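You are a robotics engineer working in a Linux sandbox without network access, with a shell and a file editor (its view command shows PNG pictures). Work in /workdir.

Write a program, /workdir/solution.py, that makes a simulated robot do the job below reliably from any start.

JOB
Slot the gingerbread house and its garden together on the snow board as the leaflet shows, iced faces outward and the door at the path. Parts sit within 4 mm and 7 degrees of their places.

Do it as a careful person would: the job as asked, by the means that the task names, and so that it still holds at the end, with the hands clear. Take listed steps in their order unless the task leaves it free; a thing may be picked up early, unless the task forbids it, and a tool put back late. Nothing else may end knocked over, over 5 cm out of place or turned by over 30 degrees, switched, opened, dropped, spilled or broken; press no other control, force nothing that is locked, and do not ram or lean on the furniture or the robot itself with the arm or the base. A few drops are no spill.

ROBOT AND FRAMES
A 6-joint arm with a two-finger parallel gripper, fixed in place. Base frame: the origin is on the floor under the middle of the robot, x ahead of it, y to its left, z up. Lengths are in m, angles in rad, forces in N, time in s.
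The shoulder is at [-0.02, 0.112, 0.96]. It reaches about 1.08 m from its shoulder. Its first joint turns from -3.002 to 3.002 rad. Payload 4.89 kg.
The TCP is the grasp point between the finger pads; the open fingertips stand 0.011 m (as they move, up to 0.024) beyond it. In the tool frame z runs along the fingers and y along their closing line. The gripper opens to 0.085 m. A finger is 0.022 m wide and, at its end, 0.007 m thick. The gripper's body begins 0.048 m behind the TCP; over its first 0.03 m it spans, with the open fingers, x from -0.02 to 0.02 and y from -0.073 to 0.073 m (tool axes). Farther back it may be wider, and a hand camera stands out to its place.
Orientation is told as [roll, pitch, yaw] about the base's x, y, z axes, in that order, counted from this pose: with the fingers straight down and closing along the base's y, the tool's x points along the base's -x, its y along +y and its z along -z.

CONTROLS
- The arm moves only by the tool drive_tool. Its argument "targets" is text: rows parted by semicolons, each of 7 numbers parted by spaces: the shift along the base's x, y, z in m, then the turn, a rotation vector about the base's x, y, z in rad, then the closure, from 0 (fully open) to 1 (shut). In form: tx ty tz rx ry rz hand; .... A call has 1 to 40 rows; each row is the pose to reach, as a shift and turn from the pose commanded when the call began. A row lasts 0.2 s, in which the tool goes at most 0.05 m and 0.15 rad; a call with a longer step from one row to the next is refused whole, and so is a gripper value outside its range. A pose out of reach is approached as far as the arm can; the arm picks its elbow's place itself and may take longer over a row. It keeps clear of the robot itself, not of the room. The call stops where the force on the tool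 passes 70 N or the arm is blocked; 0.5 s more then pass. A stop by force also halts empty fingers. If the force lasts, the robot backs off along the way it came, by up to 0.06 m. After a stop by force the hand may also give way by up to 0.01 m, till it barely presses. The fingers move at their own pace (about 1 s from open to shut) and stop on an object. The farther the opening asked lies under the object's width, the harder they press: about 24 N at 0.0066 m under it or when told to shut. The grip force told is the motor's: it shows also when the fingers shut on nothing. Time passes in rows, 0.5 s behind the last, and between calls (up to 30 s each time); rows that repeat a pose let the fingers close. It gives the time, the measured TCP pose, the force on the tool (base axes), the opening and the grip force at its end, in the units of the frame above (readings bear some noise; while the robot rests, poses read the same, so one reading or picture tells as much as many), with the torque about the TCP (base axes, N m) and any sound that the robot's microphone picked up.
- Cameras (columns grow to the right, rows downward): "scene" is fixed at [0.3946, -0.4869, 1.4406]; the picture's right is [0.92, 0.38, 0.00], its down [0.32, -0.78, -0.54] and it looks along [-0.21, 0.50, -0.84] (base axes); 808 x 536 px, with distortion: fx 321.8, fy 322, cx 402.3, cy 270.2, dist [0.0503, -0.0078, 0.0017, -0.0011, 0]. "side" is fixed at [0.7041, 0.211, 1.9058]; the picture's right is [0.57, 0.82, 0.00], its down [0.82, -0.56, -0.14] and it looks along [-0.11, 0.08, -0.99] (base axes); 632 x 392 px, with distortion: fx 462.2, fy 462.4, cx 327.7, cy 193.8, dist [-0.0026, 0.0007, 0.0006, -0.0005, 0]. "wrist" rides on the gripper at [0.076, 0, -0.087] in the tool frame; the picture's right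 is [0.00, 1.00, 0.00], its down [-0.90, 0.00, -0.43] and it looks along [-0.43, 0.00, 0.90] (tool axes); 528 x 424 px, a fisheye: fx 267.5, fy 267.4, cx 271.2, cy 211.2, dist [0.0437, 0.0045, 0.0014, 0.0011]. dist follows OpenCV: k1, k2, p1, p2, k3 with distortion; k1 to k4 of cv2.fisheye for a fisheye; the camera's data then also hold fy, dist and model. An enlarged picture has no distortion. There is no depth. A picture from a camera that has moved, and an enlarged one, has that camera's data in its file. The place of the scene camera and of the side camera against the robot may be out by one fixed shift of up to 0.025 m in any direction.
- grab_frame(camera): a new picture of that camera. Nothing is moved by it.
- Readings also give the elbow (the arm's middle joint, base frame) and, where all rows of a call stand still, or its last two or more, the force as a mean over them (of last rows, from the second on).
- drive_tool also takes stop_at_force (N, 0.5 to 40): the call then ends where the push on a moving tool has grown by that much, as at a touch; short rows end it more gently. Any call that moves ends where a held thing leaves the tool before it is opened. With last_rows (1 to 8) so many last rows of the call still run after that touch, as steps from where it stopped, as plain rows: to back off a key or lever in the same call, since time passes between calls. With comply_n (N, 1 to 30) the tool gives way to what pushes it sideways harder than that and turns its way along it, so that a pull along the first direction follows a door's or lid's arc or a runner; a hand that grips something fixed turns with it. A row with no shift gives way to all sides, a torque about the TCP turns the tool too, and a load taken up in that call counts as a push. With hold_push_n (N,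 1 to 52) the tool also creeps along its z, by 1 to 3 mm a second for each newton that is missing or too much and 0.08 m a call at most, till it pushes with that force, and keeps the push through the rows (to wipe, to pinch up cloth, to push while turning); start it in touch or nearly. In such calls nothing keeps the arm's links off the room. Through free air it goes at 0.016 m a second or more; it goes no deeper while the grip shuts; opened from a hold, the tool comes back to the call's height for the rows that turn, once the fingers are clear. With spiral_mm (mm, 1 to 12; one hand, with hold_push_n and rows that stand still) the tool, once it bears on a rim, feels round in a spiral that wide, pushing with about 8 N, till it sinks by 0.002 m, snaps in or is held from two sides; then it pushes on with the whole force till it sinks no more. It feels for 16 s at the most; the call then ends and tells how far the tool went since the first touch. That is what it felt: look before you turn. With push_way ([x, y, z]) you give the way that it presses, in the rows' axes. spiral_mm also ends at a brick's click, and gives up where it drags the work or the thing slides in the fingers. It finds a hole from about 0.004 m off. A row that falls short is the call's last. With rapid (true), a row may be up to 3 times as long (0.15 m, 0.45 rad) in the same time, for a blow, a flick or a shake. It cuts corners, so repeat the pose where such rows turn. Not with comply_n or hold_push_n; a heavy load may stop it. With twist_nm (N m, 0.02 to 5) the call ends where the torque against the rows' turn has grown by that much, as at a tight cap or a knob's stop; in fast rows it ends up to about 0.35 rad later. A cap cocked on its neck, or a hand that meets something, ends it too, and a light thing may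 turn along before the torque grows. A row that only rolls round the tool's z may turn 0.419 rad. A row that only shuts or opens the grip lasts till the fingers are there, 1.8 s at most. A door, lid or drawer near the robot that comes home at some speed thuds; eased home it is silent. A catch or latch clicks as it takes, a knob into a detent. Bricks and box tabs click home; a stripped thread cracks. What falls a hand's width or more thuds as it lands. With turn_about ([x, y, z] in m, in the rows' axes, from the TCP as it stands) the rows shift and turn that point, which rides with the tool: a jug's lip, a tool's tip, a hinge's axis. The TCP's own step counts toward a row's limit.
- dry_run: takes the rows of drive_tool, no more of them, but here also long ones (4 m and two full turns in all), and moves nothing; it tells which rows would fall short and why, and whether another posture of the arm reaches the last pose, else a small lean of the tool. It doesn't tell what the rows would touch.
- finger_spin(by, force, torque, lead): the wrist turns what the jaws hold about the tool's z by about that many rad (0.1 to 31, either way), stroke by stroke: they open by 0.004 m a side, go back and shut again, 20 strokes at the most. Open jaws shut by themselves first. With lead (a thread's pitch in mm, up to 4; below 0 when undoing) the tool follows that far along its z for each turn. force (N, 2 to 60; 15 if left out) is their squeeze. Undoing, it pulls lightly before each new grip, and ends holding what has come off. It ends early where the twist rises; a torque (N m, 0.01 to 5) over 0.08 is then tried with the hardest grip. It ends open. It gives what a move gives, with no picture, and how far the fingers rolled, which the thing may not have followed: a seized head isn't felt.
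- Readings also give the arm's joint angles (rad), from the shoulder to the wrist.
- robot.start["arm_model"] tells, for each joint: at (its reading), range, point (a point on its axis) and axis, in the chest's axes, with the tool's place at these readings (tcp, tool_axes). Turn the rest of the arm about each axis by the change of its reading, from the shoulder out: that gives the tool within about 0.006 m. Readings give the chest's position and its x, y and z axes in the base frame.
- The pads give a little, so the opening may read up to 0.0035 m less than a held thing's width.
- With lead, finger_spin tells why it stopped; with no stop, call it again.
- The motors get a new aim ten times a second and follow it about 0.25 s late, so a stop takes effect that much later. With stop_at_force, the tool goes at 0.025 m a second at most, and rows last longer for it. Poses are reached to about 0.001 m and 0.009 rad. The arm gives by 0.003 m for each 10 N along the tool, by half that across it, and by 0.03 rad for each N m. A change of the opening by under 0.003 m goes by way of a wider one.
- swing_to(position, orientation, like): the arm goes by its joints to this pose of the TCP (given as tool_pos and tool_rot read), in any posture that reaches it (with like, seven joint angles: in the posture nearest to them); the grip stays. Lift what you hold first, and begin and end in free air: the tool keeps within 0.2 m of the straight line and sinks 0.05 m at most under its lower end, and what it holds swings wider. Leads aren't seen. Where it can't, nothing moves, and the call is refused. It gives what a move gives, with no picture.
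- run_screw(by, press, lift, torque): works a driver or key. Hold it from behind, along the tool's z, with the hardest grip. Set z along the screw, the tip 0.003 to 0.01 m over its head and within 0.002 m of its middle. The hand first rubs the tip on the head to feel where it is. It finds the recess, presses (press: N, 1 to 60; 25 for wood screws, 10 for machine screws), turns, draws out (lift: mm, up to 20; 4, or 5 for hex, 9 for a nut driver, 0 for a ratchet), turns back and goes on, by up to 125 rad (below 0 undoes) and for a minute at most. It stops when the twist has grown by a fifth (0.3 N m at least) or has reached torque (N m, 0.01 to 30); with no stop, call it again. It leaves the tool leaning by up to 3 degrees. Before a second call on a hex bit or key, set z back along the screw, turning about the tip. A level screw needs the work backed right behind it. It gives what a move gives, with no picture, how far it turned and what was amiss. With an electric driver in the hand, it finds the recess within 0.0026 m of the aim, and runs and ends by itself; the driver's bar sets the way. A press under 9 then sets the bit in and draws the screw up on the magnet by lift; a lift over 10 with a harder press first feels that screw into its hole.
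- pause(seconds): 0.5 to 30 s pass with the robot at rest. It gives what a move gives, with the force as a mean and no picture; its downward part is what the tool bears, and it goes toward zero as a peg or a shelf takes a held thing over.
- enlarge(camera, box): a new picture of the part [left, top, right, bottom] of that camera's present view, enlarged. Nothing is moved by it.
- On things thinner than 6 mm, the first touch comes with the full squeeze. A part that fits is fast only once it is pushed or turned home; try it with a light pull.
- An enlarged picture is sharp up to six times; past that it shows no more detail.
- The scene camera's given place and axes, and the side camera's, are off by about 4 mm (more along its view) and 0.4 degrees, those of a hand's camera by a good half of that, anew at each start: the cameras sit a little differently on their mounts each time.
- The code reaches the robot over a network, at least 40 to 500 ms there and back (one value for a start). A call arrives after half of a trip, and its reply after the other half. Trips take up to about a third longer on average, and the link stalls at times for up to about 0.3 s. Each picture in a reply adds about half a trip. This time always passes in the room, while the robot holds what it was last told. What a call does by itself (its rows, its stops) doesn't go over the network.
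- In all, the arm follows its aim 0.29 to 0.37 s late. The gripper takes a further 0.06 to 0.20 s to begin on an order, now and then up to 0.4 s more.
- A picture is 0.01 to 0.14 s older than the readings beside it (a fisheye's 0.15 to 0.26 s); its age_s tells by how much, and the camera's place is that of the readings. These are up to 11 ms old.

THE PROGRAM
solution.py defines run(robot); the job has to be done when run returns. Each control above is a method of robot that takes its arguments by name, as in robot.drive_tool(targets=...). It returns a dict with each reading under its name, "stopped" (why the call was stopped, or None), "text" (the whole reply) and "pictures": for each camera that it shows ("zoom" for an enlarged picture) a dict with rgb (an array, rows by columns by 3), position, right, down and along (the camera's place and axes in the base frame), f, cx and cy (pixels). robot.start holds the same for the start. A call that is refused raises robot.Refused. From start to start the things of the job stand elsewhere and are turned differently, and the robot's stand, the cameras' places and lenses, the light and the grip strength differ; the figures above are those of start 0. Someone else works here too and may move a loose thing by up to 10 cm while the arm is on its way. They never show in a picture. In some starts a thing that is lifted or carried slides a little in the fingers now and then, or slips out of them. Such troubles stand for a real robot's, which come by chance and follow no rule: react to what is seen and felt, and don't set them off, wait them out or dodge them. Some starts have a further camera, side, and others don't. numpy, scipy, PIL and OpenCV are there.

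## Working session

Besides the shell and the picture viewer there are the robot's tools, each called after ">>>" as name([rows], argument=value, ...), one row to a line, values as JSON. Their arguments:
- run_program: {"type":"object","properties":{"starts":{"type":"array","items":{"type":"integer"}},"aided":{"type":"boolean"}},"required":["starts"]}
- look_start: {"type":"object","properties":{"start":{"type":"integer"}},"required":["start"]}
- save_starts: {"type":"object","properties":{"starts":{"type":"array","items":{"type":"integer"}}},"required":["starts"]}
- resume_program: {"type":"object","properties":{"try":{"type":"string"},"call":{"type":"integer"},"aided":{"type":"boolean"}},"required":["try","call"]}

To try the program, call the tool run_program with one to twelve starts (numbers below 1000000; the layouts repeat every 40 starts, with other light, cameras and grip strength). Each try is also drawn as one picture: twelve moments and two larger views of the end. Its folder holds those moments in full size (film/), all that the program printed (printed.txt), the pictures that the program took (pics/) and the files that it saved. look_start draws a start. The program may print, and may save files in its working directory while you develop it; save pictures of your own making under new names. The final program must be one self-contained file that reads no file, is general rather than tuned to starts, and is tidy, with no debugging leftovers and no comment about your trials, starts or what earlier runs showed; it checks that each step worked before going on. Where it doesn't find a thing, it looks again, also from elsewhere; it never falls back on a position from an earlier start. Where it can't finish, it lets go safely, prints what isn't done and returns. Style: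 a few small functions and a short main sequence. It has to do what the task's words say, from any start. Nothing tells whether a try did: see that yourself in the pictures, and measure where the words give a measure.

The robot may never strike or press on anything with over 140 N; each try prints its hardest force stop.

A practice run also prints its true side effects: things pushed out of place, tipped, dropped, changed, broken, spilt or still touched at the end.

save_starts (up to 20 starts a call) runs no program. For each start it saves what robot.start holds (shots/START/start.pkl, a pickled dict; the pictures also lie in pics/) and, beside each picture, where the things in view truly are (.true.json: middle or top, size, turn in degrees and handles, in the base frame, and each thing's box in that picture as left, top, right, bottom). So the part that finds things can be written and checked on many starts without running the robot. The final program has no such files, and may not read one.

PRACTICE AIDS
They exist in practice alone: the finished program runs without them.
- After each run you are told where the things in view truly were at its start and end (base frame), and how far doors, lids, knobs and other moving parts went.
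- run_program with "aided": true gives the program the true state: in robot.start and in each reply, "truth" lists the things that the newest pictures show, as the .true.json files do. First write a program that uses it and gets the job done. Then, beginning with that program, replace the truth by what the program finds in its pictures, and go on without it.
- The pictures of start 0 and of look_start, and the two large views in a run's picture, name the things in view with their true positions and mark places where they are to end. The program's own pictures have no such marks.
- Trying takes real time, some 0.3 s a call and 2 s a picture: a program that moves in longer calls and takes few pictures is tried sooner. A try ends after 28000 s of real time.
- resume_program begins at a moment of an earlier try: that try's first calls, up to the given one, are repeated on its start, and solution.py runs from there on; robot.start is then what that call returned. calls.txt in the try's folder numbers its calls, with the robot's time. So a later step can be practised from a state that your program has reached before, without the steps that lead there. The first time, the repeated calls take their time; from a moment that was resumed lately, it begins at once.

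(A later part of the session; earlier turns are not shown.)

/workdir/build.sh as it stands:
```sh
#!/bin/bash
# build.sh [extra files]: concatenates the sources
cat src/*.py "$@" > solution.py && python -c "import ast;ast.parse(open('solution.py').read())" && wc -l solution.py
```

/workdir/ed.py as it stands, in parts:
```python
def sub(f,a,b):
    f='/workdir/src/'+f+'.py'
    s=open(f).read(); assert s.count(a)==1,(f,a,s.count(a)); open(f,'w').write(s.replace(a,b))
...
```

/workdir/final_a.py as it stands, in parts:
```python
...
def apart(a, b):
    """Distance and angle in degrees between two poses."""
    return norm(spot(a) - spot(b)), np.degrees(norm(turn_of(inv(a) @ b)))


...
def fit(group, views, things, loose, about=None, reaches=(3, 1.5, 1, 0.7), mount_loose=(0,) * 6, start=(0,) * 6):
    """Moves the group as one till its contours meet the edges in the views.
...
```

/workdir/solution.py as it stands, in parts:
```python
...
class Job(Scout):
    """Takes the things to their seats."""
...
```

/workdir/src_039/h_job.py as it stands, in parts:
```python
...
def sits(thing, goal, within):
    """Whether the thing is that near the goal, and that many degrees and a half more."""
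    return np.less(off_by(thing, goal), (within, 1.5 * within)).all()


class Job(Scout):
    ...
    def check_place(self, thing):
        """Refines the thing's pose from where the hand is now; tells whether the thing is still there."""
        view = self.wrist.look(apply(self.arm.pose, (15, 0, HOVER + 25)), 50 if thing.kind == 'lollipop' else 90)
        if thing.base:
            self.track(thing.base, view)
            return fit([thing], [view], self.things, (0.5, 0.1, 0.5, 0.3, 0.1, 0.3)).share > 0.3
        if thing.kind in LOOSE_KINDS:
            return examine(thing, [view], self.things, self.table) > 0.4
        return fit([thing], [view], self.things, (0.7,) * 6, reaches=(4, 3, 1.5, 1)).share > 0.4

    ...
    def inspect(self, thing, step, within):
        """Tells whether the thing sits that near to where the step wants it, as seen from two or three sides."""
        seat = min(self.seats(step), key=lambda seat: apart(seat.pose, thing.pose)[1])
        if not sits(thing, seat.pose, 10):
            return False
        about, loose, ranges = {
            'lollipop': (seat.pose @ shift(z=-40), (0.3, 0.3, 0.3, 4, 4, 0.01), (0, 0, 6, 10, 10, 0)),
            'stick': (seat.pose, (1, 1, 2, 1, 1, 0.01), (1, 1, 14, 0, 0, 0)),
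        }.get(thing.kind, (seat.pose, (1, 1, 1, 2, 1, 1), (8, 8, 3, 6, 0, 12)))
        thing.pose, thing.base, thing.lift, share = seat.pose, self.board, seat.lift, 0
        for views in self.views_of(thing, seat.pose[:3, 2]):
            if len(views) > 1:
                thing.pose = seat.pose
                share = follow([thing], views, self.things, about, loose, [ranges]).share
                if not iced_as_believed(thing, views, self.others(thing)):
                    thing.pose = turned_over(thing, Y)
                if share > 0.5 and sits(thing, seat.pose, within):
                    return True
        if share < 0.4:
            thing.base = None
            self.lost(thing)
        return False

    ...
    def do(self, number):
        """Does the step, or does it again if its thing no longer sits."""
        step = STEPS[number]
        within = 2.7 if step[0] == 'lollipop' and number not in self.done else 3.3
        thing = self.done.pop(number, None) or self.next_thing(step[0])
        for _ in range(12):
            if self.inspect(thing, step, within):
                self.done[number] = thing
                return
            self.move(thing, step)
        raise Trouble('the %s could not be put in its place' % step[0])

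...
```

```bash
cd /workdir && cat mkres.py ed.py; python - <<'E'
from ed import *
f='src/h_job.py'
sub(f,"""        within = 2.7 if step[0] == 'lollipop' and number not in self.done else 3.3
""","""        within = 3.3 if step[0] != 'lollipop' else 4 if number in self.done else 2.7
""")
sub(f,"""        if not sits(thing, seat.pose, 10):
            return False
""","""        if not (apart(thing.pose, seat.pose)[0] < 10 if thing.kind == 'lollipop' else sits(thing, seat.pose, 10)):
            return False
""")
sub(f,"""            return fit([thing], [view], self.things, (0.5, 0.1, 0.5, 0.3, 0.1, 0.3)).share > 0.3
""","""            loose = (1, 1, 0.3, 0.3, 0.3, 0.01) if thing.kind == 'lollipop' else (0.5, 0.1, 0.5, 0.3, 0.1, 0.3)
            return fit([thing], [view], self.things, loose).share > 0.3
""")
E
diff -r src src_039
```

```text
# mkres.py run call [lost]: builds a solution.py that goes on from the last snapshot up to that call
exec(open('off.py').read())
import base64,subprocess,zlib
run_,call=sys.argv[1],int(sys.argv[2])
L=pickle.load(open(f'runs/{run_}/log.pkl','rb')); S=[s for s in snaps(run_) if s['call']<=call]
start={k:v for k,v in L[0][2].items() if k not in('truth','text')}
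for cam,p in start['pictures'].items(): p['shape']=cv2.imread(f'runs/{run_}/pics/000_{cam}.png').shape
job,_=restore(run_,S[-1]); readings=load(run_); arm=Arm(Fake(readings)); eye=Eye(arm,'wrist')
for name,kw,r in readings[1:call+1]:
    if 'tool_pos' in r: arm.read(r)
    if name in('enlarge','grab_frame') and kw['camera']=='wrist':
        p=list(r['pictures'].values())[0]; arm.read_camera(frame(1000*np.array(p['position']),p['right'],p['along']))
data=dict(start=start,snap=S[-1],done=min(13,sum(s['label']=='do' for s in S)),lost=len(sys.argv)>3,camera=arm.camera)
print(S[-1]['label'],S[-1]['call'],'done',data['done'])
open('o_res.py','w').write('''
import base64 as _b64, zlib as _zlib
_RES = _pickle.loads(_zlib.decompress(_b64.b64decode(%r)))
def _survey(job):
    snap = _RES['snap']; th = job.things
    th += [Thing(k, p) for k, p, b in snap['things']]
    for t, (k, p, b) in zip(th, snap['things']): t.base = None if b is None else th[b]
    job.board = th[0]; job.wrist.mount, job.scene.mount = snap['wrist'], snap['scene']; job.wrist.balance, job.scene.balance = snap['balance']
    job.scene_works = snap['scene_works']; job.table.pose = snap['table']; job.top = Prism('t', snap['top'], (0, 2000))
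    job.arm.camera_readings = [_RES['camera']] * 20; job.arm.camera = _RES['camera']
    job.arm.read(_RES['now']); job.arm.aim, job.arm.opening = job.arm.pose, job.arm.width
    for n in range(_RES['done']):
        seat = job.seats(STEPS[n])[0]
        t = job.done[n] = min((t for t in th if t.kind == STEPS[n][0]), key=lambda t: norm(spot(t.pose) - spot(seat.pose))); t.lift = seat.lift
    _snap(job, 'survey')
    for n in range(_RES['done']): _snap(job, 'do')
    if _RES['lost']:
        t = th[snap['held']] if snap['held'] is not None else job.next_thing(STEPS[_RES['done']][0])
        if snap['held'] is not None or t.base: t.pose, t.base = pose(spot(job.arm.pose)) @ pose(turn=turn_of(t.pose)), None
        job.arm.move(job.arm.aim @ shift(z=-HOVER), step=10)
        job.lost(t)
Job.survey = _survey
_do, _SKIP = Job.do, set(range(_RES['done']))
def _do_res(job, number):
    if number in _SKIP: return _SKIP.remove(number)
    if number > _RES['done'] + %d: raise Trouble('enough')
    _do(job, number)
Job.do = _do_res
_run2 = run
def run(robot):
    class R:
        Refused, start = robot.Refused, _RES['start']
        def __getattr__(self, name): return getattr(robot, name)
    _RES['now'] = robot.start
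    for p in R.start['pictures'].values(): p['rgb'] = np.full(p['shape'], 99, np.uint8)
    _run2(R())
'''%(base64.b64encode(zlib.compress(pickle.dumps(data))),int(os.environ.get('MORE',0))))
subprocess.run('./build.sh dev.py o_res.py',shell=True)
def sub(f,a,b):
    f='/workdir/src/'+f+'.py'
    s=open(f).read(); assert s.count(a)==1,(f,a,s.count(a)); open(f,'w').write(s.replace(a,b))
def redo(f,name,text):
    """replaces the function or method of that name"""
    import re
    f='/workdir/src/'+f+'.py'; s=open(f).read()
    m=re.findall(r'^( *)def %s\('%name,s,re.M); assert len(m)==1,(name,m)
    start=re.search(r'^ *def %s\('%name,s,re.M).start()
    end=re.search(r'\n\n+ {0,%d}\S|\n*\Z'%len(m[0]),s[start:]).start()+start
    open(f,'w').write(s[:start]+text.strip('\n')+s[end:])Traceback (most recent call last):
  File "<stdin>", line 3, in <module>
  File "/workdir/ed.py", line 3, in sub
    s=open(f).read(); assert s.count(a)==1,(f,a,s.count(a)); open(f,'w').write(s.replace(a,b))
      ~~~~^^^
FileNotFoundError: [Errno 2] No such file or directory: '/workdir/src/src/h_job.py.py'
```

```bash
cd /workdir && python - <<'E'
from ed import *
f='h_job'
sub(f,"""        within = 2.7 if step[0] == 'lollipop' and number not in self.done else 3.3
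""","""        within = 3.3 if step[0] != 'lollipop' else 4 if number in self.done else 2.7
""")
sub(f,"""        if not sits(thing, seat.pose, 10):
            return False
""","""        if not (apart(thing.pose, seat.pose)[0] < 10 if thing.kind == 'lollipop' else sits(thing, seat.pose, 10)):
            return False
""")
sub(f,"""            return fit([thing], [view], self.things, (0.5, 0.1, 0.5, 0.3, 0.1, 0.3)).share > 0.3
""","""            loose = (1, 1, 0.3, 0.3, 0.3, 0.01) if thing.kind == 'lollipop' else (0.5, 0.1, 0.5, 0.3, 0.1, 0.3)
            return fit([thing], [view], self.things, loose).share > 0.3
""")
E
diff -r src src_039; MORE=20 python mkres.py 041_start122 498; cat >> solution.py <<'E'
_insp, _str, _N = Job.inspect, Job.straighten, {}
def _inspect2(self, thing, step, within):
    r = _insp(self, thing, step, within)
    if thing.kind == 'lollipop' and thing not in _N:
        _N[thing] = 1
        return False
    return r
def _straighten2(self, thing, seat):
    if _N.get(thing) == 1:
        _N[thing] = 2
        return False
    return _str(self, thing, seat)
Job.inspect, Job.straighten = _inspect2, _straighten2
E
```

```text
diff -r src/h_job.py src_039/h_job.py
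145,146c145
<             loose = (1, 1, 0.3, 0.3, 0.3, 0.01) if thing.kind == 'lollipop' else (0.5, 0.1, 0.5, 0.3, 0.1, 0.3)
<             return fit([thing], [view], self.things, loose).share > 0.3
---
>             return fit([thing], [view], self.things, (0.5, 0.1, 0.5, 0.3, 0.1, 0.3)).share > 0.3
306c305
<         if not (apart(thing.pose, seat.pose)[0] < 10 if thing.kind == 'lollipop' else sits(thing, seat.pose, 10)):
---
>         if not sits(thing, seat.pose, 10):
423c422
<         within = 3.3 if step[0] != 'lollipop' else 4 if number in self.done else 2.7
---
>         within = 2.7 if step[0] == 'lollipop' and number not in self.done else 3.3
2009 solution.py
do 498 done 13
```

>>> resume_program(try="041_start122", call=498, aided=true)

```text
start 122: the program ran to its end; ended at 1232 s after 88 calls; force stops 0; side effects: none; picture: runs/042_start122/film.png
truly, at the start (base frame, m): gingerbread side wall middle [0.661, 0.453, 0.782], turned -82.0 degrees; gingerbread door gable middle [0.71, 0.46, 0.801], turned -82.0 degrees; gingerbread roof panel middle [0.584, 0.642, 0.752], turned 41.0 degrees; gingerbread fence middle [0.562, 0.439, 0.767], turned -82.0 degrees; forked fir half middle [0.611, 0.446, 0.783], turned -82.0 degrees; red lollipop middle [0.777, 0.48, 0.746], turned -5.0 degrees; gingerbread side wall middle [0.754, -0.062, 0.782], turned -77.0 degrees; gingerbread window gable middle [0.803, -0.051, 0.801], turned -77.0 degrees; gingerbread roof panel middle [0.701, -0.276, 0.752], turned -31.0 degrees; gingerbread fence middle [0.657, -0.085, 0.767], turned -77.0 degrees; pointed fir half middle [0.706, -0.074, 0.785], turned -77.0 degrees; red lollipop middle [0.558, 0.007, 0.746], turned 70.0 degrees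; peppermint stick middle [0.56, -0.099, 0.754], turned 13.0 degrees
truly, at the end (base frame, m): gingerbread side wall middle [0.724, 0.264, 0.782], turned -180.0 degrees; gingerbread door gable middle [0.677, 0.222, 0.812], turned -90.0 degrees; gingerbread roof panel middle [0.723, 0.266, 0.841], turned 90.0 degrees; gingerbread fence middle [0.608, 0.297, 0.767], turned -90.0 degrees; forked fir half middle [0.68, 0.103, 0.783], turned -90.0 degrees; red lollipop middle [0.608, 0.247, 0.773], turned 44.0 degrees; gingerbread side wall middle [0.724, 0.18, 0.782], turned 0.0 degrees; gingerbread window gable middle [0.771, 0.222, 0.812], turned 90.0 degrees; gingerbread roof panel middle [0.724, 0.178, 0.841], turned -90.0 degrees; gingerbread fence middle [0.608, 0.148, 0.767], turned -90.0 degrees; pointed fir half middle [0.68, 0.103, 0.796], turned 0.0 degrees; red lollipop middle [0.609, 0.197, 0.772], turned 91.0 degrees; peppermint stick middle [0.725, 0.222, 0.874], turned 90.0 degrees; grooved snow board middle [0.69, 0.2, 0.748], turned -90.0 degrees; wooden rest middle [0.56, -0.099, 0.747], turned 13.0 degrees; biscuit rack middle [0.73, -0.068, 0.748], turned -77.0 degrees
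```

```bash
cd /workdir && cut -c1-170 runs/042_start122/trace.txt | grep -v "track\|showing"
```

```text
[6 t1059] sits True [ 0.05 -1.12  0.05] [ 0.32 -0.3   0.  ] belief-true [-0.6 -0.1 -0.6] tilt 90
[6 t1059] inspect True
[6 t1059] do DONE stick cpu 1
[11 t1073] sits True [0.04 1.03 0.23] [-0.5  -0.14 -0.14] belief-true [ 0.5 -0.1  0.7] tilt 0
[11 t1073] inspect True
[11 t1073] do DONE pointed fir cpu 1
[16 t1084] sits True [2.32 2.15 1.11] [-3.04  3.29  0.  ] belief-true [-0.   0.1  1.4] tilt 5
[16 t1084] inspect True
[16 t1084] direct lollipop [611.4 248.5 791.8] yaw 12.8: lean 0>4 cpu 0.6
[19 t1090] check_place True moved [ 0.12  0.32 -0.05] [-0.01 -0.01  0.12] belief-true [0.3 0.4 1.3] tilt 5
[24 t1100] close_on True width 18.0 squeeze 9.0 force [ 0.   0.9 -0.5]
[29 t1111] check_hold met 0.93 moved [ 0.26  0.07 -0.17] [0.52 0.65 0.  ] w 18.0 sq 9.5 belief-true [-0.   0.   0.5] tilt 5
[33 t1122] check_hold met 0.81 moved [ 0.02  0.07 -0.02] [ 0.03 -0.01 -0.  ] w 18.0 sq 8.7 belief-true [0.7 0.3 0.5] tilt 0
[39 t1133] lower True at [-0.32  0.69  7.19] [-0.08 -0.07  0.15] dF [ 0.   1.3 -0.5]
[40 t1136] lower True at [0.28 0.   0.9 ] [-0.   -0.21  0.15] dF [0.4 0.5 4.4]
[42 t1136] check_hold met 0.75 moved [0.05 0.04 0.01] [ 0.02 -0.01 -0.  ] w 18.0 sq 8.8 belief-true [ 0.  -0.5  1.1] tilt 0
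[42 t1136] sits True [-0.14 -0.63  0.89] [ 0.08 -0.23  0.22] belief-true [ 0.  -0.5  1.1] tilt 0
[44 t1141] put True on board
[50 t1152] sits True [ 0.68 -1.16  1.09] [1.64 0.97 0.  ] belief-true [0.3 0.2 0.3] tilt 2
[50 t1152] inspect True
[50 t1152] do DONE lollipop cpu 6
[55 t1162] sits True [3.05 1.7  0.69] [-2.41  4.31  0.  ] belief-true [0.3 0.4 1. ] tilt 6
[55 t1162] inspect True
[55 t1162] direct lollipop [611.9 196.8 791.4] yaw 14.2: lean 0>5 cpu 0.4
[58 t1168] check_place True moved [ 0.5  -0.36 -0.01] [-0.   -0.    0.04] belief-true [ 0.7 -0.1  0.9] tilt 6
[64 t1179] close_on True width 18.2 squeeze 8.6 force [-0.7 -0.3  1.9]
[70 t1193] check_hold met 0.92 moved [-0.39 -0.71  0.14] [1.05 1.08 0.01] w 18.2 sq 9.1 belief-true [-0.5 -0.2  0.2] tilt 6
[74 t1205] check_hold met 0.74 moved [ 0.02 -0.13  0.  ] [-0.05  0.01  0.  ] w 18.2 sq 8.8 belief-true [-0.1  0.1  0.5] tilt 1
[77 t1212] lower True at [-0.17 -0.27  8.3 ] [-0.03  0.11  0.03] dF [-1.5  0.   0.1]
[78 t1214] lower True at [0.49 0.82 1.  ] [-0.07 -0.06  0.02] dF [ 1.5 -0.9  1.1]
[80 t1214] check_hold met 0.82 moved [ 0.06 -0.06 -0.04] [-0.02 -0.04  0.  ] w 18.2 sq 8.9 belief-true [0.5 0.2 1. ] tilt 2
[80 t1214] sits True [1.05 0.48 0.79] [-0.08 -0.14  0.06] belief-true [0.5 0.2 1. ] tilt 2
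[82 t1219] put True on board
[88 t1231] sits True [1.24 2.28 0.99] [-3.23  1.76  0.  ] belief-true [ 0.1 -0.   1.2] tilt 3
[88 t1231] inspect True
[88 t1231] do DONE lollipop cpu 5
```

```bash
cd /workdir && python - <<'E'
from ed import *
sub('h_job',"else 4 if number in self.done else 2.7","else 3.6 if number in self.done else 2.7")
E
./build.sh dev.py; cp -r src src_043
cat > chk.py <<'E'
# chk.py run : checks the end state from the last reply? (uses text pasted in) 
E
rm chk.py; cat sm.py
```

```text
1973 solution.py
# short summary of runs: sm.py prefix
import sys,glob,re
for d in sorted(glob.glob('/workdir/runs/%s_start*'%sys.argv[1]),key=lambda d:int(d.split('start')[1])):
    if len(sys.argv)>2 and d.split('start')[1] not in sys.argv[2:]: continue
    print('==',d.split('/')[-1])
    out=[]
    for l in open(d+'/trace.txt'):
        if re.search(r'FORCED|lost|confirm False|detour|NO WAY|put False|put True on (table|rack)|straighten|drag|slide|set_down|sits False|check_place False|close_on False|check_base|left the tool|crash',l): out.append(l.strip()[:175])
    last=None
    for l in out:
        k=l.split('] ')[1][:14]
        if k!=last: print('  ',l)
        last=k
```

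>>> run_program(starts=[124,125,126,127,128,129,130,131,132,133,134,135])

```text
start 124: the program ran to its end; ended at 1152 s after 487 calls; force stops 0; side effects: none; picture: runs/043_start124/film.png
truly, at the start (base frame, m): gingerbread side wall middle [0.733, 0.587, 0.782], turned -85.0 degrees; gingerbread door gable middle [0.783, 0.591, 0.801], turned -85.0 degrees; gingerbread roof panel middle [0.741, 0.798, 0.752], turned 123.0 degrees; gingerbread fence middle [0.634, 0.578, 0.767], turned -85.0 degrees; forked fir half middle [0.683, 0.583, 0.783], turned -85.0 degrees; red lollipop middle [0.888, 0.597, 0.746], turned -113.0 degrees; gingerbread side wall middle [0.685, 0.112, 0.782], turned -92.0 degrees; gingerbread window gable middle [0.735, 0.11, 0.801], turned -92.0 degrees; gingerbread roof panel middle [0.958, -0.049, 0.752], turned 141.0 degrees; gingerbread fence middle [0.585, 0.115, 0.767], turned -92.0 degrees; pointed fir half middle [0.635, 0.113, 0.785], turned -92.0 degrees; red lollipop middle [0.575, 0.443, 0.746], turned 167.0 degrees; peppermint stick middle [0.655, -0.042, 0.754], turned 32.0 degrees
truly, at the end (base frame, m): gingerbread side wall middle [0.773, 0.414, 0.782], turned 180.0 degrees; gingerbread door gable middle [0.726, 0.372, 0.812], turned -90.0 degrees; gingerbread roof panel middle [0.773, 0.416, 0.841], turned 90.0 degrees; gingerbread fence middle [0.658, 0.447, 0.767], turned -90.0 degrees; forked fir half middle [0.73, 0.253, 0.783], turned -90.0 degrees; red lollipop middle [0.657, 0.398, 0.772], turned -179.0 degrees; gingerbread side wall middle [0.774, 0.33, 0.782], turned 0.0 degrees; gingerbread window gable middle [0.821, 0.372, 0.812], turned 90.0 degrees; gingerbread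 roof panel middle [0.774, 0.328, 0.841], turned -90.0 degrees; gingerbread fence middle [0.658, 0.298, 0.767], turned -90.0 degrees; pointed fir half middle [0.73, 0.253, 0.796], turned 180.0 degrees; red lollipop middle [0.659, 0.345, 0.772], turned 165.0 degrees; peppermint stick middle [0.774, 0.372, 0.874], turned -90.0 degrees; grooved snow board middle [0.74, 0.35, 0.748], turned -90.0 degrees; biscuit rack middle [0.66, 0.112, 0.748], turned -92.0 degrees; biscuit rack middle [0.708, 0.585, 0.748], turned -85.0 degrees

start 125: the program ran to its end; ended at 910 s after 458 calls; force stops 0; side effects: none; picture: runs/043_start125/film.png
truly, at the start (base frame, m): gingerbread side wall middle [0.6, 0.443, 0.782], turned -90.0 degrees; gingerbread door gable middle [0.65, 0.443, 0.801], turned -90.0 degrees; gingerbread roof panel middle [0.786, 0.618, 0.752], turned 160.0 degrees; gingerbread fence middle [0.5, 0.443, 0.767], turned -90.0 degrees; forked fir half middle [0.55, 0.443, 0.783], turned -90.0 degrees; red lollipop middle [0.741, 0.378, 0.746], turned -59.0 degrees; gingerbread side wall middle [0.616, -0.044, 0.782], turned -88.0 degrees; gingerbread window gable middle [0.666, -0.042, 0.801], turned -88.0 degrees; gingerbread roof panel middle [0.605, -0.191, 0.752], turned -87.0 degrees; gingerbread fence middle [0.516, -0.048, 0.767], turned -88.0 degrees; pointed fir half middle [0.566, -0.046, 0.785], turned -88.0 degrees; red lollipop middle [0.635, -0.294, 0.746], turned -103.0 degrees; peppermint stick middle [0.478, -0.205, 0.754], turned -29.0 degrees; grooved snow board middle [0.59, 0.2, 0.748], turned -90.0 degrees; biscuit rack middle [0.575, 0.443, 0.748], turned -90.0 degrees; leaflet middle [0.903, 0.212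, 0.873], turned -86.0 degrees
truly, at the end (base frame, m): gingerbread side wall middle [0.624, 0.264, 0.782], turned -180.0 degrees; gingerbread door gable middle [0.578, 0.221, 0.812], turned -90.0 degrees; gingerbread roof panel middle [0.624, 0.265, 0.841], turned 90.0 degrees; gingerbread fence middle [0.508, 0.297, 0.767], turned -90.0 degrees; forked fir half middle [0.58, 0.103, 0.783], turned -90.0 degrees; red lollipop middle [0.508, 0.247, 0.773], turned 15.0 degrees; gingerbread side wall middle [0.625, 0.18, 0.782], turned 0.0 degrees; gingerbread window gable middle [0.672, 0.221, 0.812], turned 90.0 degrees; gingerbread roof panel middle [0.625, 0.177, 0.841], turned -90.0 degrees; gingerbread fence middle [0.508, 0.148, 0.767], turned -90.0 degrees; pointed fir half middle [0.581, 0.103, 0.796], turned 0.0 degrees; red lollipop middle [0.508, 0.196, 0.772], turned -171.0 degrees; peppermint stick middle [0.625, 0.221, 0.874], turned 90.0 degrees; grooved snow board middle [0.59, 0.2, 0.748], turned -90.0 degrees; biscuit rack middle [0.591, -0.045, 0.748], turned -88.0 degrees; biscuit rack middle [0.575, 0.443, 0.748], turned -90.0 degrees

start 126: the program ran to its end; ended at 938 s after 488 calls; force stops 0; side effects: none; picture: runs/043_start126/film.png
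truly, at the start (base frame, m): gingerbread side wall middle [0.71, 0.437, 0.782], turned -87.0 degrees; gingerbread door gable middle [0.76, 0.44, 0.801], turned -87.0 degrees; gingerbread roof panel middle [0.645, 0.63, 0.752], turned -27.0 degrees; gingerbread fence middle [0.611, 0.432, 0.767], turned -87.0 degrees; forked fir half middle [0.66, 0.435, 0.783], turned -87.0 degrees; red lollipop middle [0.55, 0.346, 0.746], turned -20.0 degrees; gingerbread side wall middle [0.653, -0.031, 0.782], turned -91.0 degrees; gingerbread window gable middle [0.703, -0.032, 0.801], turned -91.0 degrees; gingerbread roof panel middle [0.845, -0.187, 0.752], turned 127.0 degrees; gingerbread fence middle [0.553, -0.029, 0.767], turned -91.0 degrees; pointed fir half middle [0.603, -0.03, 0.785], turned -91.0 degrees; red lollipop middle [0.823, -0.039, 0.746], turned -145.0 degrees; peppermint stick middle [0.563, -0.223, 0.754], turned -31.0 degrees; biscuit rack middle [0.685, 0.436, 0.748], turned -87.0 degrees
truly, at the end (base frame, m): gingerbread side wall middle [0.724, 0.264, 0.782], turned -180.0 degrees; gingerbread door gable middle [0.677, 0.222, 0.812], turned -90.0 degrees; gingerbread roof panel middle [0.724, 0.266, 0.841], turned 90.0 degrees; gingerbread fence middle [0.608, 0.297, 0.767], turned -90.0 degrees; forked fir half middle [0.68, 0.104, 0.783], turned -90.0 degrees; red lollipop middle [0.607, 0.248, 0.773], turned 61.0 degrees; gingerbread side wall middle [0.724, 0.18, 0.782], turned 0.0 degrees; gingerbread window gable middle [0.771, 0.222, 0.812], turned 90.0 degrees; gingerbread roof panel middle [0.724, 0.178, 0.841], turned -90.0 degrees; gingerbread fence middle [0.608, 0.147, 0.767], turned -90.0 degrees; pointed fir half middle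 [0.68, 0.103, 0.796], turned -180.0 degrees; red lollipop middle [0.608, 0.196, 0.772], turned 165.0 degrees; peppermint stick middle [0.724, 0.222, 0.874], turned 90.0 degrees; grooved snow board middle [0.69, 0.2, 0.748], turned -90.0 degrees; biscuit rack middle [0.628, -0.03, 0.748], turned -91.0 degrees; biscuit rack middle [0.685, 0.436, 0.748], turned -87.0 degrees

start 127: the program ran to its end; ended at 780 s after 465 calls; force stops 0; side effects: none; picture: runs/043_start127/film.png
truly, at the start (base frame, m): gingerbread side wall middle [0.667, 0.434, 0.782], turned -91.0 degrees; gingerbread door gable middle [0.717, 0.433, 0.801], turned -91.0 degrees; gingerbread roof panel middle [0.508, 0.634, 0.752], turned -135.0 degrees; gingerbread fence middle [0.567, 0.435, 0.767], turned -91.0 degrees; forked fir half middle [0.617, 0.434, 0.783], turned -91.0 degrees; red lollipop middle [0.432, 0.319, 0.746], turned 55.0 degrees; gingerbread side wall middle [0.62, -0.09, 0.782], turned -93.0 degrees; gingerbread window gable middle [0.67, -0.092, 0.801], turned -93.0 degrees; gingerbread roof panel middle [0.738, -0.316, 0.752], turned -51.0 degrees; gingerbread fence middle [0.52, -0.086, 0.767], turned -93.0 degrees; pointed fir half middle [0.57, -0.088, 0.785], turned -93.0 degrees; red lollipop middle [0.453, -0.121, 0.746], turned -34.0 degrees; peppermint stick middle [0.503, -0.271, 0.754], turned -16.0 degrees; grooved snow board middle [0.59, 0.15, 0.748], turned -90.0 degrees; biscuit rack middle [0.642, 0.434, 0.748], turned -91.0 degrees; biscuit rack middle [0.595, -0.089, 0.748], turned -93.0 degrees
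truly, at the end (base frame, m): gingerbread side wall middle [0.624, 0.214, 0.782], turned -180.0 degrees; gingerbread door gable middle [0.577, 0.172, 0.812], turned -90.0 degrees; gingerbread roof panel middle [0.624, 0.216, 0.841], turned 90.0 degrees; gingerbread fence middle [0.508, 0.246, 0.767], turned -90.0 degrees; forked fir half middle [0.58, 0.052, 0.783], turned -90.0 degrees; red lollipop middle [0.508, 0.196, 0.772], turned 61.0 degrees; gingerbread side wall middle [0.624, 0.13, 0.782], turned 0.0 degrees; gingerbread window gable middle [0.671, 0.172, 0.812], turned 90.0 degrees; gingerbread roof panel middle [0.623, 0.129, 0.841], turned -90.0 degrees; gingerbread fence middle [0.508, 0.098, 0.767], turned -90.0 degrees; pointed fir half middle [0.581, 0.052, 0.796], turned 180.0 degrees; red lollipop middle [0.509, 0.147, 0.772], turned 165.0 degrees; peppermint stick middle [0.624, 0.172, 0.874], turned -91.0 degrees; grooved snow board middle [0.59, 0.15, 0.748], turned -90.0 degrees; biscuit rack middle [0.595, -0.089, 0.748], turned -93.0 degrees; wooden rest middle [0.503, -0.271, 0.747], turned -17.0 degrees

start 128: the program ran to its end; ended at 1020 s after 490 calls; force stops 0; side effects: none; picture: runs/043_start128/film.png
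truly, at the start (base frame, m): gingerbread side wall middle [0.62, 0.62, 0.782], turned -103.0 degrees; gingerbread door gable middle [0.669, 0.609, 0.801], turned -103.0 degrees; gingerbread roof panel middle [0.702, 0.825, 0.752], turned -53.0 degrees; gingerbread fence middle [0.523, 0.642, 0.767], turned -103.0 degrees; forked fir half middle [0.572, 0.631, 0.783], turned -103.0 degrees; red lollipop middle [0.428, 0.402, 0.746], turned -87.0 degrees; gingerbread side wall middle [0.663, 0.072, 0.782], turned -79.0 degrees; gingerbread window gable middle [0.712, 0.082, 0.801], turned -79.0 degrees; gingerbread roof panel middle [0.596, -0.134, 0.752], turned -175.0 degrees; gingerbread fence middle [0.565, 0.052, 0.767], turned -79.0 degrees; pointed fir half middle [0.614, 0.062, 0.785], turned -79.0 degrees; red lollipop middle [0.446, -0.065, 0.746], turned 19.0 degrees; peppermint stick middle [0.438, 0.029, 0.754], turned -25.0 degrees; grooved snow board middle [0.59, 0.35, 0.748], turned -90.0 degrees; biscuit rack middle [0.596, 0.626, 0.748], turned -103.0 degrees
truly, at the end (base frame, m): gingerbread side wall middle [0.624, 0.414, 0.782], turned -180.0 degrees; gingerbread door gable middle [0.577, 0.372, 0.812], turned -90.0 degrees; gingerbread roof panel middle [0.625, 0.416, 0.841], turned 90.0 degrees; gingerbread fence middle [0.508, 0.447, 0.767], turned -90.0 degrees; forked fir half middle [0.58, 0.253, 0.783], turned -90.0 degrees; red lollipop middle [0.508, 0.397, 0.773], turned -3.0 degrees; gingerbread side wall middle [0.624, 0.33, 0.782], turned 0.0 degrees; gingerbread window gable middle [0.671, 0.372, 0.812], turned 90.0 degrees; gingerbread roof panel middle [0.624, 0.328, 0.841], turned -90.0 degrees; gingerbread fence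 middle [0.508, 0.298, 0.767], turned -90.0 degrees; pointed fir half middle [0.58, 0.253, 0.796], turned 0.0 degrees; red lollipop middle [0.507, 0.346, 0.772], turned 76.0 degrees; peppermint stick middle [0.623, 0.372, 0.874], turned -90.0 degrees; grooved snow board middle [0.59, 0.35, 0.748], turned -90.0 degrees; wooden rest middle [0.438, 0.029, 0.747], turned -25.0 degrees; biscuit rack middle [0.638, 0.067, 0.748], turned -79.0 degrees

start 129: the program did not end by itself; ended at 662 s after 368 calls; force stops 0; side effects: none; picture: runs/043_start129/film.png
truly, at the start (base frame, m): gingerbread side wall middle [0.668, 0.509, 0.782], turned -82.0 degrees; gingerbread door gable middle [0.717, 0.515, 0.801], turned -82.0 degrees; gingerbread roof panel middle [0.508, 0.733, 0.752], turned 128.0 degrees; gingerbread fence middle [0.569, 0.495, 0.767], turned -82.0 degrees; forked fir half middle [0.618, 0.502, 0.783], turned -82.0 degrees; red lollipop middle [0.741, 0.273, 0.746], turned 177.0 degrees; gingerbread side wall middle [0.658, -0.017, 0.782], turned -75.0 degrees; gingerbread window gable middle [0.707, -0.004, 0.801], turned -75.0 degrees; gingerbread roof panel middle [0.636, -0.24, 0.752], turned 158.0 degrees; gingerbread fence middle [0.562, -0.042, 0.767], turned -75.0 degrees; pointed fir half middle [0.61, -0.03, 0.785], turned -75.0 degrees; red lollipop middle [0.446, 0.273, 0.746], turned -170.0 degrees; peppermint stick middle [0.477, -0.083, 0.754], turned -15.0 degrees; grooved snow board middle [0.59, 0.25, 0.748], turned -90.0 degrees; biscuit rack middle [0.643, 0.505, 0.748], turned -82.0 degrees; biscuit rack middle [0.634, -0.023, 0.748], turned -75.0 degrees
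truly, at the end (base frame, m): gingerbread side wall middle [0.625, 0.314, 0.782], turned -180.0 degrees; gingerbread door gable middle [0.577, 0.272, 0.812], turned -90.0 degrees; gingerbread roof panel middle [0.623, 0.316, 0.841], turned 90.0 degrees; gingerbread fence middle [0.569, 0.495, 0.767], turned -82.0 degrees; forked fir half middle [0.58, 0.153, 0.783], turned -90.0 degrees; red lollipop middle [0.741, 0.273, 0.746], turned 177.0 degrees; gingerbread side wall middle [0.624, 0.23, 0.782], turned 0.0 degrees; gingerbread window gable middle [0.671, 0.272, 0.812], turned 90.0 degrees; gingerbread roof panel middle [0.624, 0.228, 0.841], turned -90.0 degrees; gingerbread fence middle [0.562, -0.042, 0.767], turned -75.0 degrees; pointed fir half middle [0.58, 0.153, 0.796], turned 0.0 degrees; red lollipop middle [0.536, 0.067, 0.746], turned 43.0 degrees; peppermint stick middle [0.623, 0.272, 0.874], turned 90.0 degrees; grooved snow board middle [0.59, 0.25, 0.748], turned -90.0 degrees; biscuit rack middle [0.643, 0.505, 0.748], turned -82.0 degrees; leaflet middle [0.894, 0.35, 0.873], turned -82.0 degrees

start 130: the program ran to its end; ended at 861 s after 488 calls; force stops 0; side effects: none; picture: runs/043_start130/film.png
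truly, at the start (base frame, m): gingerbread side wall middle [0.599, 0.538, 0.782], turned -82.0 degrees; gingerbread door gable middle [0.648, 0.545, 0.801], turned -82.0 degrees; gingerbread roof panel middle [0.622, 0.743, 0.752], turned -167.0 degrees; gingerbread fence middle [0.5, 0.523, 0.767], turned -82.0 degrees; forked fir half middle [0.549, 0.53, 0.783], turned -82.0 degrees; red lollipop middle [0.746, 0.423, 0.746], turned 142.0 degrees; gingerbread side wall middle [0.622, 0.006, 0.782], turned -91.0 degrees; gingerbread window gable middle [0.672, 0.005, 0.801], turned -91.0 degrees; gingerbread roof panel middle [0.817, -0.112, 0.752], turned -43.0 degrees; gingerbread fence middle [0.522, 0.008, 0.767], turned -91.0 degrees; pointed fir half middle [0.572, 0.007, 0.785], turned -91.0 degrees; red lollipop middle [0.778, 0.296, 0.746], turned 51.0 degrees; peppermint stick middle [0.577, -0.145, 0.754], turned 13.0 degrees; biscuit rack middle [0.574, 0.534, 0.748], turned -82.0 degrees
truly, at the end (base frame, m): gingerbread side wall middle [0.674, 0.314, 0.782], turned -180.0 degrees; gingerbread door gable middle [0.627, 0.273, 0.812], turned -90.0 degrees; gingerbread roof panel middle [0.673, 0.316, 0.841], turned 90.0 degrees; gingerbread fence middle [0.558, 0.347, 0.767], turned -90.0 degrees; forked fir half middle [0.63, 0.154, 0.783], turned -90.0 degrees; red lollipop middle [0.557, 0.298, 0.773], turned 148.0 degrees; gingerbread side wall middle [0.674, 0.23, 0.782], turned 0.0 degrees; gingerbread window gable middle [0.721, 0.272, 0.812], turned 90.0 degrees; gingerbread roof panel middle [0.674, 0.229, 0.841], turned -90.0 degrees; gingerbread fence middle [0.558, 0.198, 0.767], turned -90.0 degrees; pointed fir half middle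 [0.631, 0.153, 0.796], turned -180.0 degrees; red lollipop middle [0.558, 0.246, 0.772], turned 60.0 degrees; peppermint stick middle [0.673, 0.273, 0.874], turned -90.0 degrees; grooved snow board middle [0.64, 0.25, 0.748], turned -90.0 degrees; biscuit rack middle [0.597, 0.006, 0.748], turned -91.0 degrees; wooden rest middle [0.576, -0.145, 0.747], turned 13.0 degrees

start 131: the program ran to its end; ended at 908 s after 492 calls; force stops 0; side effects: none; picture: runs/043_start131/film.png
truly, at the start (base frame, m): gingerbread side wall middle [0.641, 0.432, 0.782], turned -88.0 degrees; gingerbread door gable middle [0.691, 0.433, 0.801], turned -88.0 degrees; gingerbread roof panel middle [0.689, 0.622, 0.752], turned 92.0 degrees; gingerbread fence middle [0.541, 0.429, 0.767], turned -88.0 degrees; forked fir half middle [0.591, 0.431, 0.783], turned -88.0 degrees; red lollipop middle [0.775, 0.429, 0.746], turned -105.0 degrees; gingerbread side wall middle [0.727, -0.077, 0.782], turned -89.0 degrees; gingerbread window gable middle [0.777, -0.077, 0.801], turned -89.0 degrees; gingerbread roof panel middle [0.758, -0.291, 0.752], turned -56.0 degrees; gingerbread fence middle [0.627, -0.078, 0.767], turned -89.0 degrees; pointed fir half middle [0.677, -0.077, 0.785], turned -89.0 degrees; red lollipop middle [0.546, -0.208, 0.746], turned -60.0 degrees; peppermint stick middle [0.532, -0.12, 0.754], turned 26.0 degrees; wooden rest middle [0.532, -0.12, 0.747], turned 26.0 degrees; biscuit rack middle [0.702, -0.077, 0.748], turned -89.0 degrees
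truly, at the end (base frame, m): gingerbread side wall middle [0.673, 0.264, 0.782], turned -180.0 degrees; gingerbread door gable middle [0.626, 0.221, 0.812], turned -90.0 degrees; gingerbread roof panel middle [0.673, 0.265, 0.841], turned 90.0 degrees; gingerbread fence middle [0.558, 0.297, 0.767], turned -90.0 degrees; forked fir half middle [0.63, 0.103, 0.783], turned -90.0 degrees; red lollipop middle [0.558, 0.248, 0.772], turned 164.0 degrees; gingerbread side wall middle [0.674, 0.18, 0.782], turned 0.0 degrees; gingerbread window gable middle [0.721, 0.221, 0.812], turned 90.0 degrees; gingerbread roof panel middle [0.675, 0.177, 0.841], turned -90.0 degrees; gingerbread fence middle [0.558, 0.147, 0.767], turned -90.0 degrees; pointed fir half middle [0.63, 0.103, 0.796], turned 0.0 degrees; red lollipop middle [0.558, 0.196, 0.772], turned 59.0 degrees; peppermint stick middle [0.673, 0.221, 0.874], turned -90.0 degrees; grooved snow board middle [0.64, 0.2, 0.748], turned -90.0 degrees; biscuit rack middle [0.702, -0.077, 0.748], turned -89.0 degrees; wooden rest middle [0.532, -0.12, 0.747], turned 26.0 degrees

start 132: the program ran to its end; ended at 1233 s after 547 calls; force stops 0; side effects: none; picture: runs/043_start132/film.png
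truly, at the start (base frame, m): gingerbread side wall middle [0.73, 0.549, 0.782], turned -87.0 degrees; gingerbread door gable middle [0.78, 0.551, 0.801], turned -87.0 degrees; gingerbread roof panel middle [0.677, 0.742, 0.752], turned -78.0 degrees; gingerbread fence middle [0.63, 0.544, 0.767], turned -87.0 degrees; forked fir half middle [0.68, 0.546, 0.783], turned -87.0 degrees; red lollipop middle [0.584, 0.259, 0.746], turned -161.0 degrees; gingerbread side wall middle [0.75, 0.057, 0.782], turned -90.0 degrees; gingerbread window gable middle [0.8, 0.057, 0.801], turned -90.0 degrees; gingerbread roof panel middle [0.763, -0.143, 0.752], turned 76.0 degrees; gingerbread fence middle [0.65, 0.057, 0.767], turned -90.0 degrees; pointed fir half middle [0.7, 0.057, 0.785], turned -90.0 degrees; red lollipop middle [0.949, 0.127, 0.746], turned -91.0 degrees; peppermint stick middle [0.623, -0.112, 0.754], turned 1.0 degrees
truly, at the end (base frame, m): gingerbread side wall middle [0.774, 0.364, 0.782], turned -180.0 degrees; gingerbread door gable middle [0.727, 0.322, 0.812], turned -90.0 degrees; gingerbread roof panel middle [0.774, 0.366, 0.841], turned 90.0 degrees; gingerbread fence middle [0.658, 0.396, 0.767], turned -90.0 degrees; forked fir half middle [0.73, 0.203, 0.783], turned -90.0 degrees; red lollipop middle [0.66, 0.347, 0.772], turned 164.0 degrees; gingerbread side wall middle [0.774, 0.28, 0.782], turned 0.0 degrees; gingerbread window gable middle [0.821, 0.322, 0.812], turned 90.0 degrees; gingerbread roof panel middle [0.774, 0.278, 0.841], turned -90.0 degrees; gingerbread fence middle [0.658, 0.248, 0.767], turned -90.0 degrees; pointed fir half middle [0.731, 0.202, 0.796], turned 0.0 degrees; red lollipop middle [0.658, 0.298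, 0.772], turned 179.0 degrees; peppermint stick middle [0.774, 0.322, 0.874], turned 90.0 degrees; grooved snow board middle [0.74, 0.3, 0.748], turned -90.0 degrees; biscuit rack middle [0.725, 0.057, 0.748], turned -90.0 degrees; biscuit rack middle [0.705, 0.548, 0.748], turned -87.0 degrees

start 133: the program ran to its end; ended at 1051 s after 537 calls; force stops 0; side effects: none; picture: runs/043_start133/film.png
truly, at the start (base frame, m): gingerbread side wall middle [0.745, 0.515, 0.782], turned -95.0 degrees; gingerbread door gable middle [0.794, 0.511, 0.801], turned -95.0 degrees; gingerbread roof panel middle [0.796, 0.717, 0.752], turned 110.0 degrees; gingerbread fence middle [0.645, 0.524, 0.767], turned -95.0 degrees; forked fir half middle [0.695, 0.52, 0.783], turned -95.0 degrees; red lollipop middle [0.577, 0.504, 0.746], turned -57.0 degrees; gingerbread side wall middle [0.791, 0.001, 0.782], turned -88.0 degrees; gingerbread window gable middle [0.84, 0.003, 0.801], turned -88.0 degrees; gingerbread roof panel middle [0.828, -0.209, 0.752], turned -162.0 degrees; gingerbread fence middle [0.691, -0.004, 0.767], turned -88.0 degrees; pointed fir half middle [0.741, -0.001, 0.785], turned -88.0 degrees; red lollipop middle [0.57, 0.123, 0.746], turned 178.0 degrees; peppermint stick middle [0.689, -0.198, 0.754], turned -27.0 degrees; grooved snow board middle [0.74, 0.25, 0.748], turned -90.0 degrees; biscuit rack middle [0.72, 0.518, 0.748], turned -95.0 degrees
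truly, at the end (base frame, m): gingerbread side wall middle [0.774, 0.314, 0.782], turned 180.0 degrees; gingerbread door gable middle [0.727, 0.271, 0.812], turned -90.0 degrees; gingerbread roof panel middle [0.774, 0.315, 0.841], turned 90.0 degrees; gingerbread fence middle [0.658, 0.346, 0.767], turned -90.0 degrees; forked fir half middle [0.731, 0.152, 0.784], turned -90.0 degrees; red lollipop middle [0.659, 0.298, 0.773], turned -16.0 degrees; gingerbread side wall middle [0.773, 0.23, 0.782], turned 0.0 degrees; gingerbread window gable middle [0.821, 0.271, 0.812], turned 90.0 degrees; gingerbread roof panel middle [0.774, 0.227, 0.841], turned -90.0 degrees; gingerbread fence middle [0.658, 0.198, 0.767], turned -90.0 degrees; pointed fir half middle [0.731, 0.152, 0.796], turned 0.0 degrees; red lollipop middle [0.659, 0.247, 0.772], turned 165.0 degrees; peppermint stick middle [0.775, 0.271, 0.874], turned -90.0 degrees; grooved snow board middle [0.74, 0.25, 0.748], turned -90.0 degrees; biscuit rack middle [0.766, 0.0, 0.748], turned -88.0 degrees; biscuit rack middle [0.72, 0.518, 0.748], turned -95.0 degrees

start 134: the program ran to its end; ended at 990 s after 480 calls; force stops 0; side effects: none; picture: runs/043_start134/film.png
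truly, at the start (base frame, m): gingerbread side wall middle [0.579, 0.548, 0.782], turned -95.0 degrees; gingerbread door gable middle [0.629, 0.543, 0.801], turned -95.0 degrees; gingerbread roof panel middle [0.532, 0.75, 0.752], turned 118.0 degrees; gingerbread fence middle [0.479, 0.557, 0.767], turned -95.0 degrees; forked fir half middle [0.529, 0.552, 0.783], turned -95.0 degrees; red lollipop middle [0.395, 0.474, 0.746], turned 67.0 degrees; gingerbread side wall middle [0.542, 0.055, 0.782], turned -90.0 degrees; gingerbread window gable middle [0.592, 0.055, 0.801], turned -90.0 degrees; gingerbread roof panel middle [0.718, -0.141, 0.752], turned 95.0 degrees; gingerbread fence middle [0.442, 0.054, 0.767], turned -90.0 degrees; pointed fir half middle [0.492, 0.055, 0.785], turned -90.0 degrees; red lollipop middle [0.548, -0.073, 0.746], turned -60.0 degrees; peppermint stick middle [0.456, -0.124, 0.754], turned -8.0 degrees
truly, at the end (base frame, m): gingerbread side wall middle [0.623, 0.364, 0.782], turned -180.0 degrees; gingerbread door gable middle [0.576, 0.322, 0.812], turned -90.0 degrees; gingerbread roof panel middle [0.623, 0.366, 0.841], turned 90.0 degrees; gingerbread fence middle [0.508, 0.396, 0.767], turned -90.0 degrees; forked fir half middle [0.58, 0.202, 0.783], turned -90.0 degrees; red lollipop middle [0.508, 0.347, 0.773], turned 74.0 degrees; gingerbread side wall middle [0.623, 0.28, 0.782], turned 0.0 degrees; gingerbread window gable middle [0.67, 0.322, 0.812], turned 90.0 degrees; gingerbread roof panel middle [0.622, 0.278, 0.841], turned -90.0 degrees; gingerbread fence middle [0.508, 0.247, 0.767], turned -90.0 degrees; pointed fir half middle [0.58, 0.202, 0.796], turned 0.0 degrees; red lollipop middle [0.507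, 0.297, 0.772], turned 73.0 degrees; peppermint stick middle [0.623, 0.322, 0.874], turned -90.0 degrees; grooved snow board middle [0.59, 0.3, 0.748], turned -90.0 degrees; biscuit rack middle [0.517, 0.055, 0.748], turned -90.0 degrees; biscuit rack middle [0.554, 0.55, 0.748], turned -95.0 degrees

start 135: the program ran to its end; ended at 1007 s after 465 calls; force stops 0; side effects: none; picture: runs/043_start135/film.png
truly, at the start (base frame, m): gingerbread side wall middle [0.774, 0.499, 0.782], turned -96.0 degrees; gingerbread door gable middle [0.823, 0.493, 0.801], turned -96.0 degrees; gingerbread roof panel middle [0.851, 0.695, 0.752], turned 47.0 degrees; gingerbread fence middle [0.674, 0.51, 0.767], turned -96.0 degrees; forked fir half middle [0.724, 0.505, 0.783], turned -96.0 degrees; red lollipop middle [0.57, 0.523, 0.746], turned 134.0 degrees; gingerbread side wall middle [0.807, -0.016, 0.782], turned -99.0 degrees; gingerbread window gable middle [0.857, -0.024, 0.801], turned -99.0 degrees; gingerbread roof panel middle [0.767, -0.184, 0.752], turned 101.0 degrees; gingerbread fence middle [0.708, -0.001, 0.767], turned -99.0 degrees; pointed fir half middle [0.758, -0.009, 0.785], turned -99.0 degrees; red lollipop middle [0.596, 0.046, 0.746], turned 52.0 degrees; peppermint stick middle [0.619, -0.171, 0.754], turned -30.0 degrees; wooden rest middle [0.619, -0.171, 0.747], turned -30.0 degrees
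truly, at the end (base frame, m): gingerbread side wall middle [0.773, 0.314, 0.782], turned 180.0 degrees; gingerbread door gable middle [0.727, 0.273, 0.812], turned -90.0 degrees; gingerbread roof panel middle [0.773, 0.316, 0.841], turned 90.0 degrees; gingerbread fence middle [0.658, 0.347, 0.767], turned -90.0 degrees; forked fir half middle [0.73, 0.153, 0.783], turned -90.0 degrees; red lollipop middle [0.659, 0.297, 0.772], turned 135.0 degrees; gingerbread side wall middle [0.774, 0.23, 0.782], turned 0.0 degrees; gingerbread window gable middle [0.821, 0.273, 0.812], turned 90.0 degrees; gingerbread roof panel middle [0.774, 0.229, 0.841], turned -90.0 degrees; gingerbread fence middle [0.658, 0.197, 0.767], turned -90.0 degrees; pointed fir half middle [0.729, 0.153, 0.796], turned 180.0 degrees; red lollipop middle [0.659, 0.246, 0.772], turned 52.0 degrees; peppermint stick middle [0.774, 0.273, 0.874], turned -90.0 degrees; grooved snow board middle [0.74, 0.25, 0.748], turned -90.0 degrees; biscuit rack middle [0.782, -0.012, 0.748], turned -99.0 degrees; biscuit rack middle [0.749, 0.502, 0.748], turned -96.0 degrees
```

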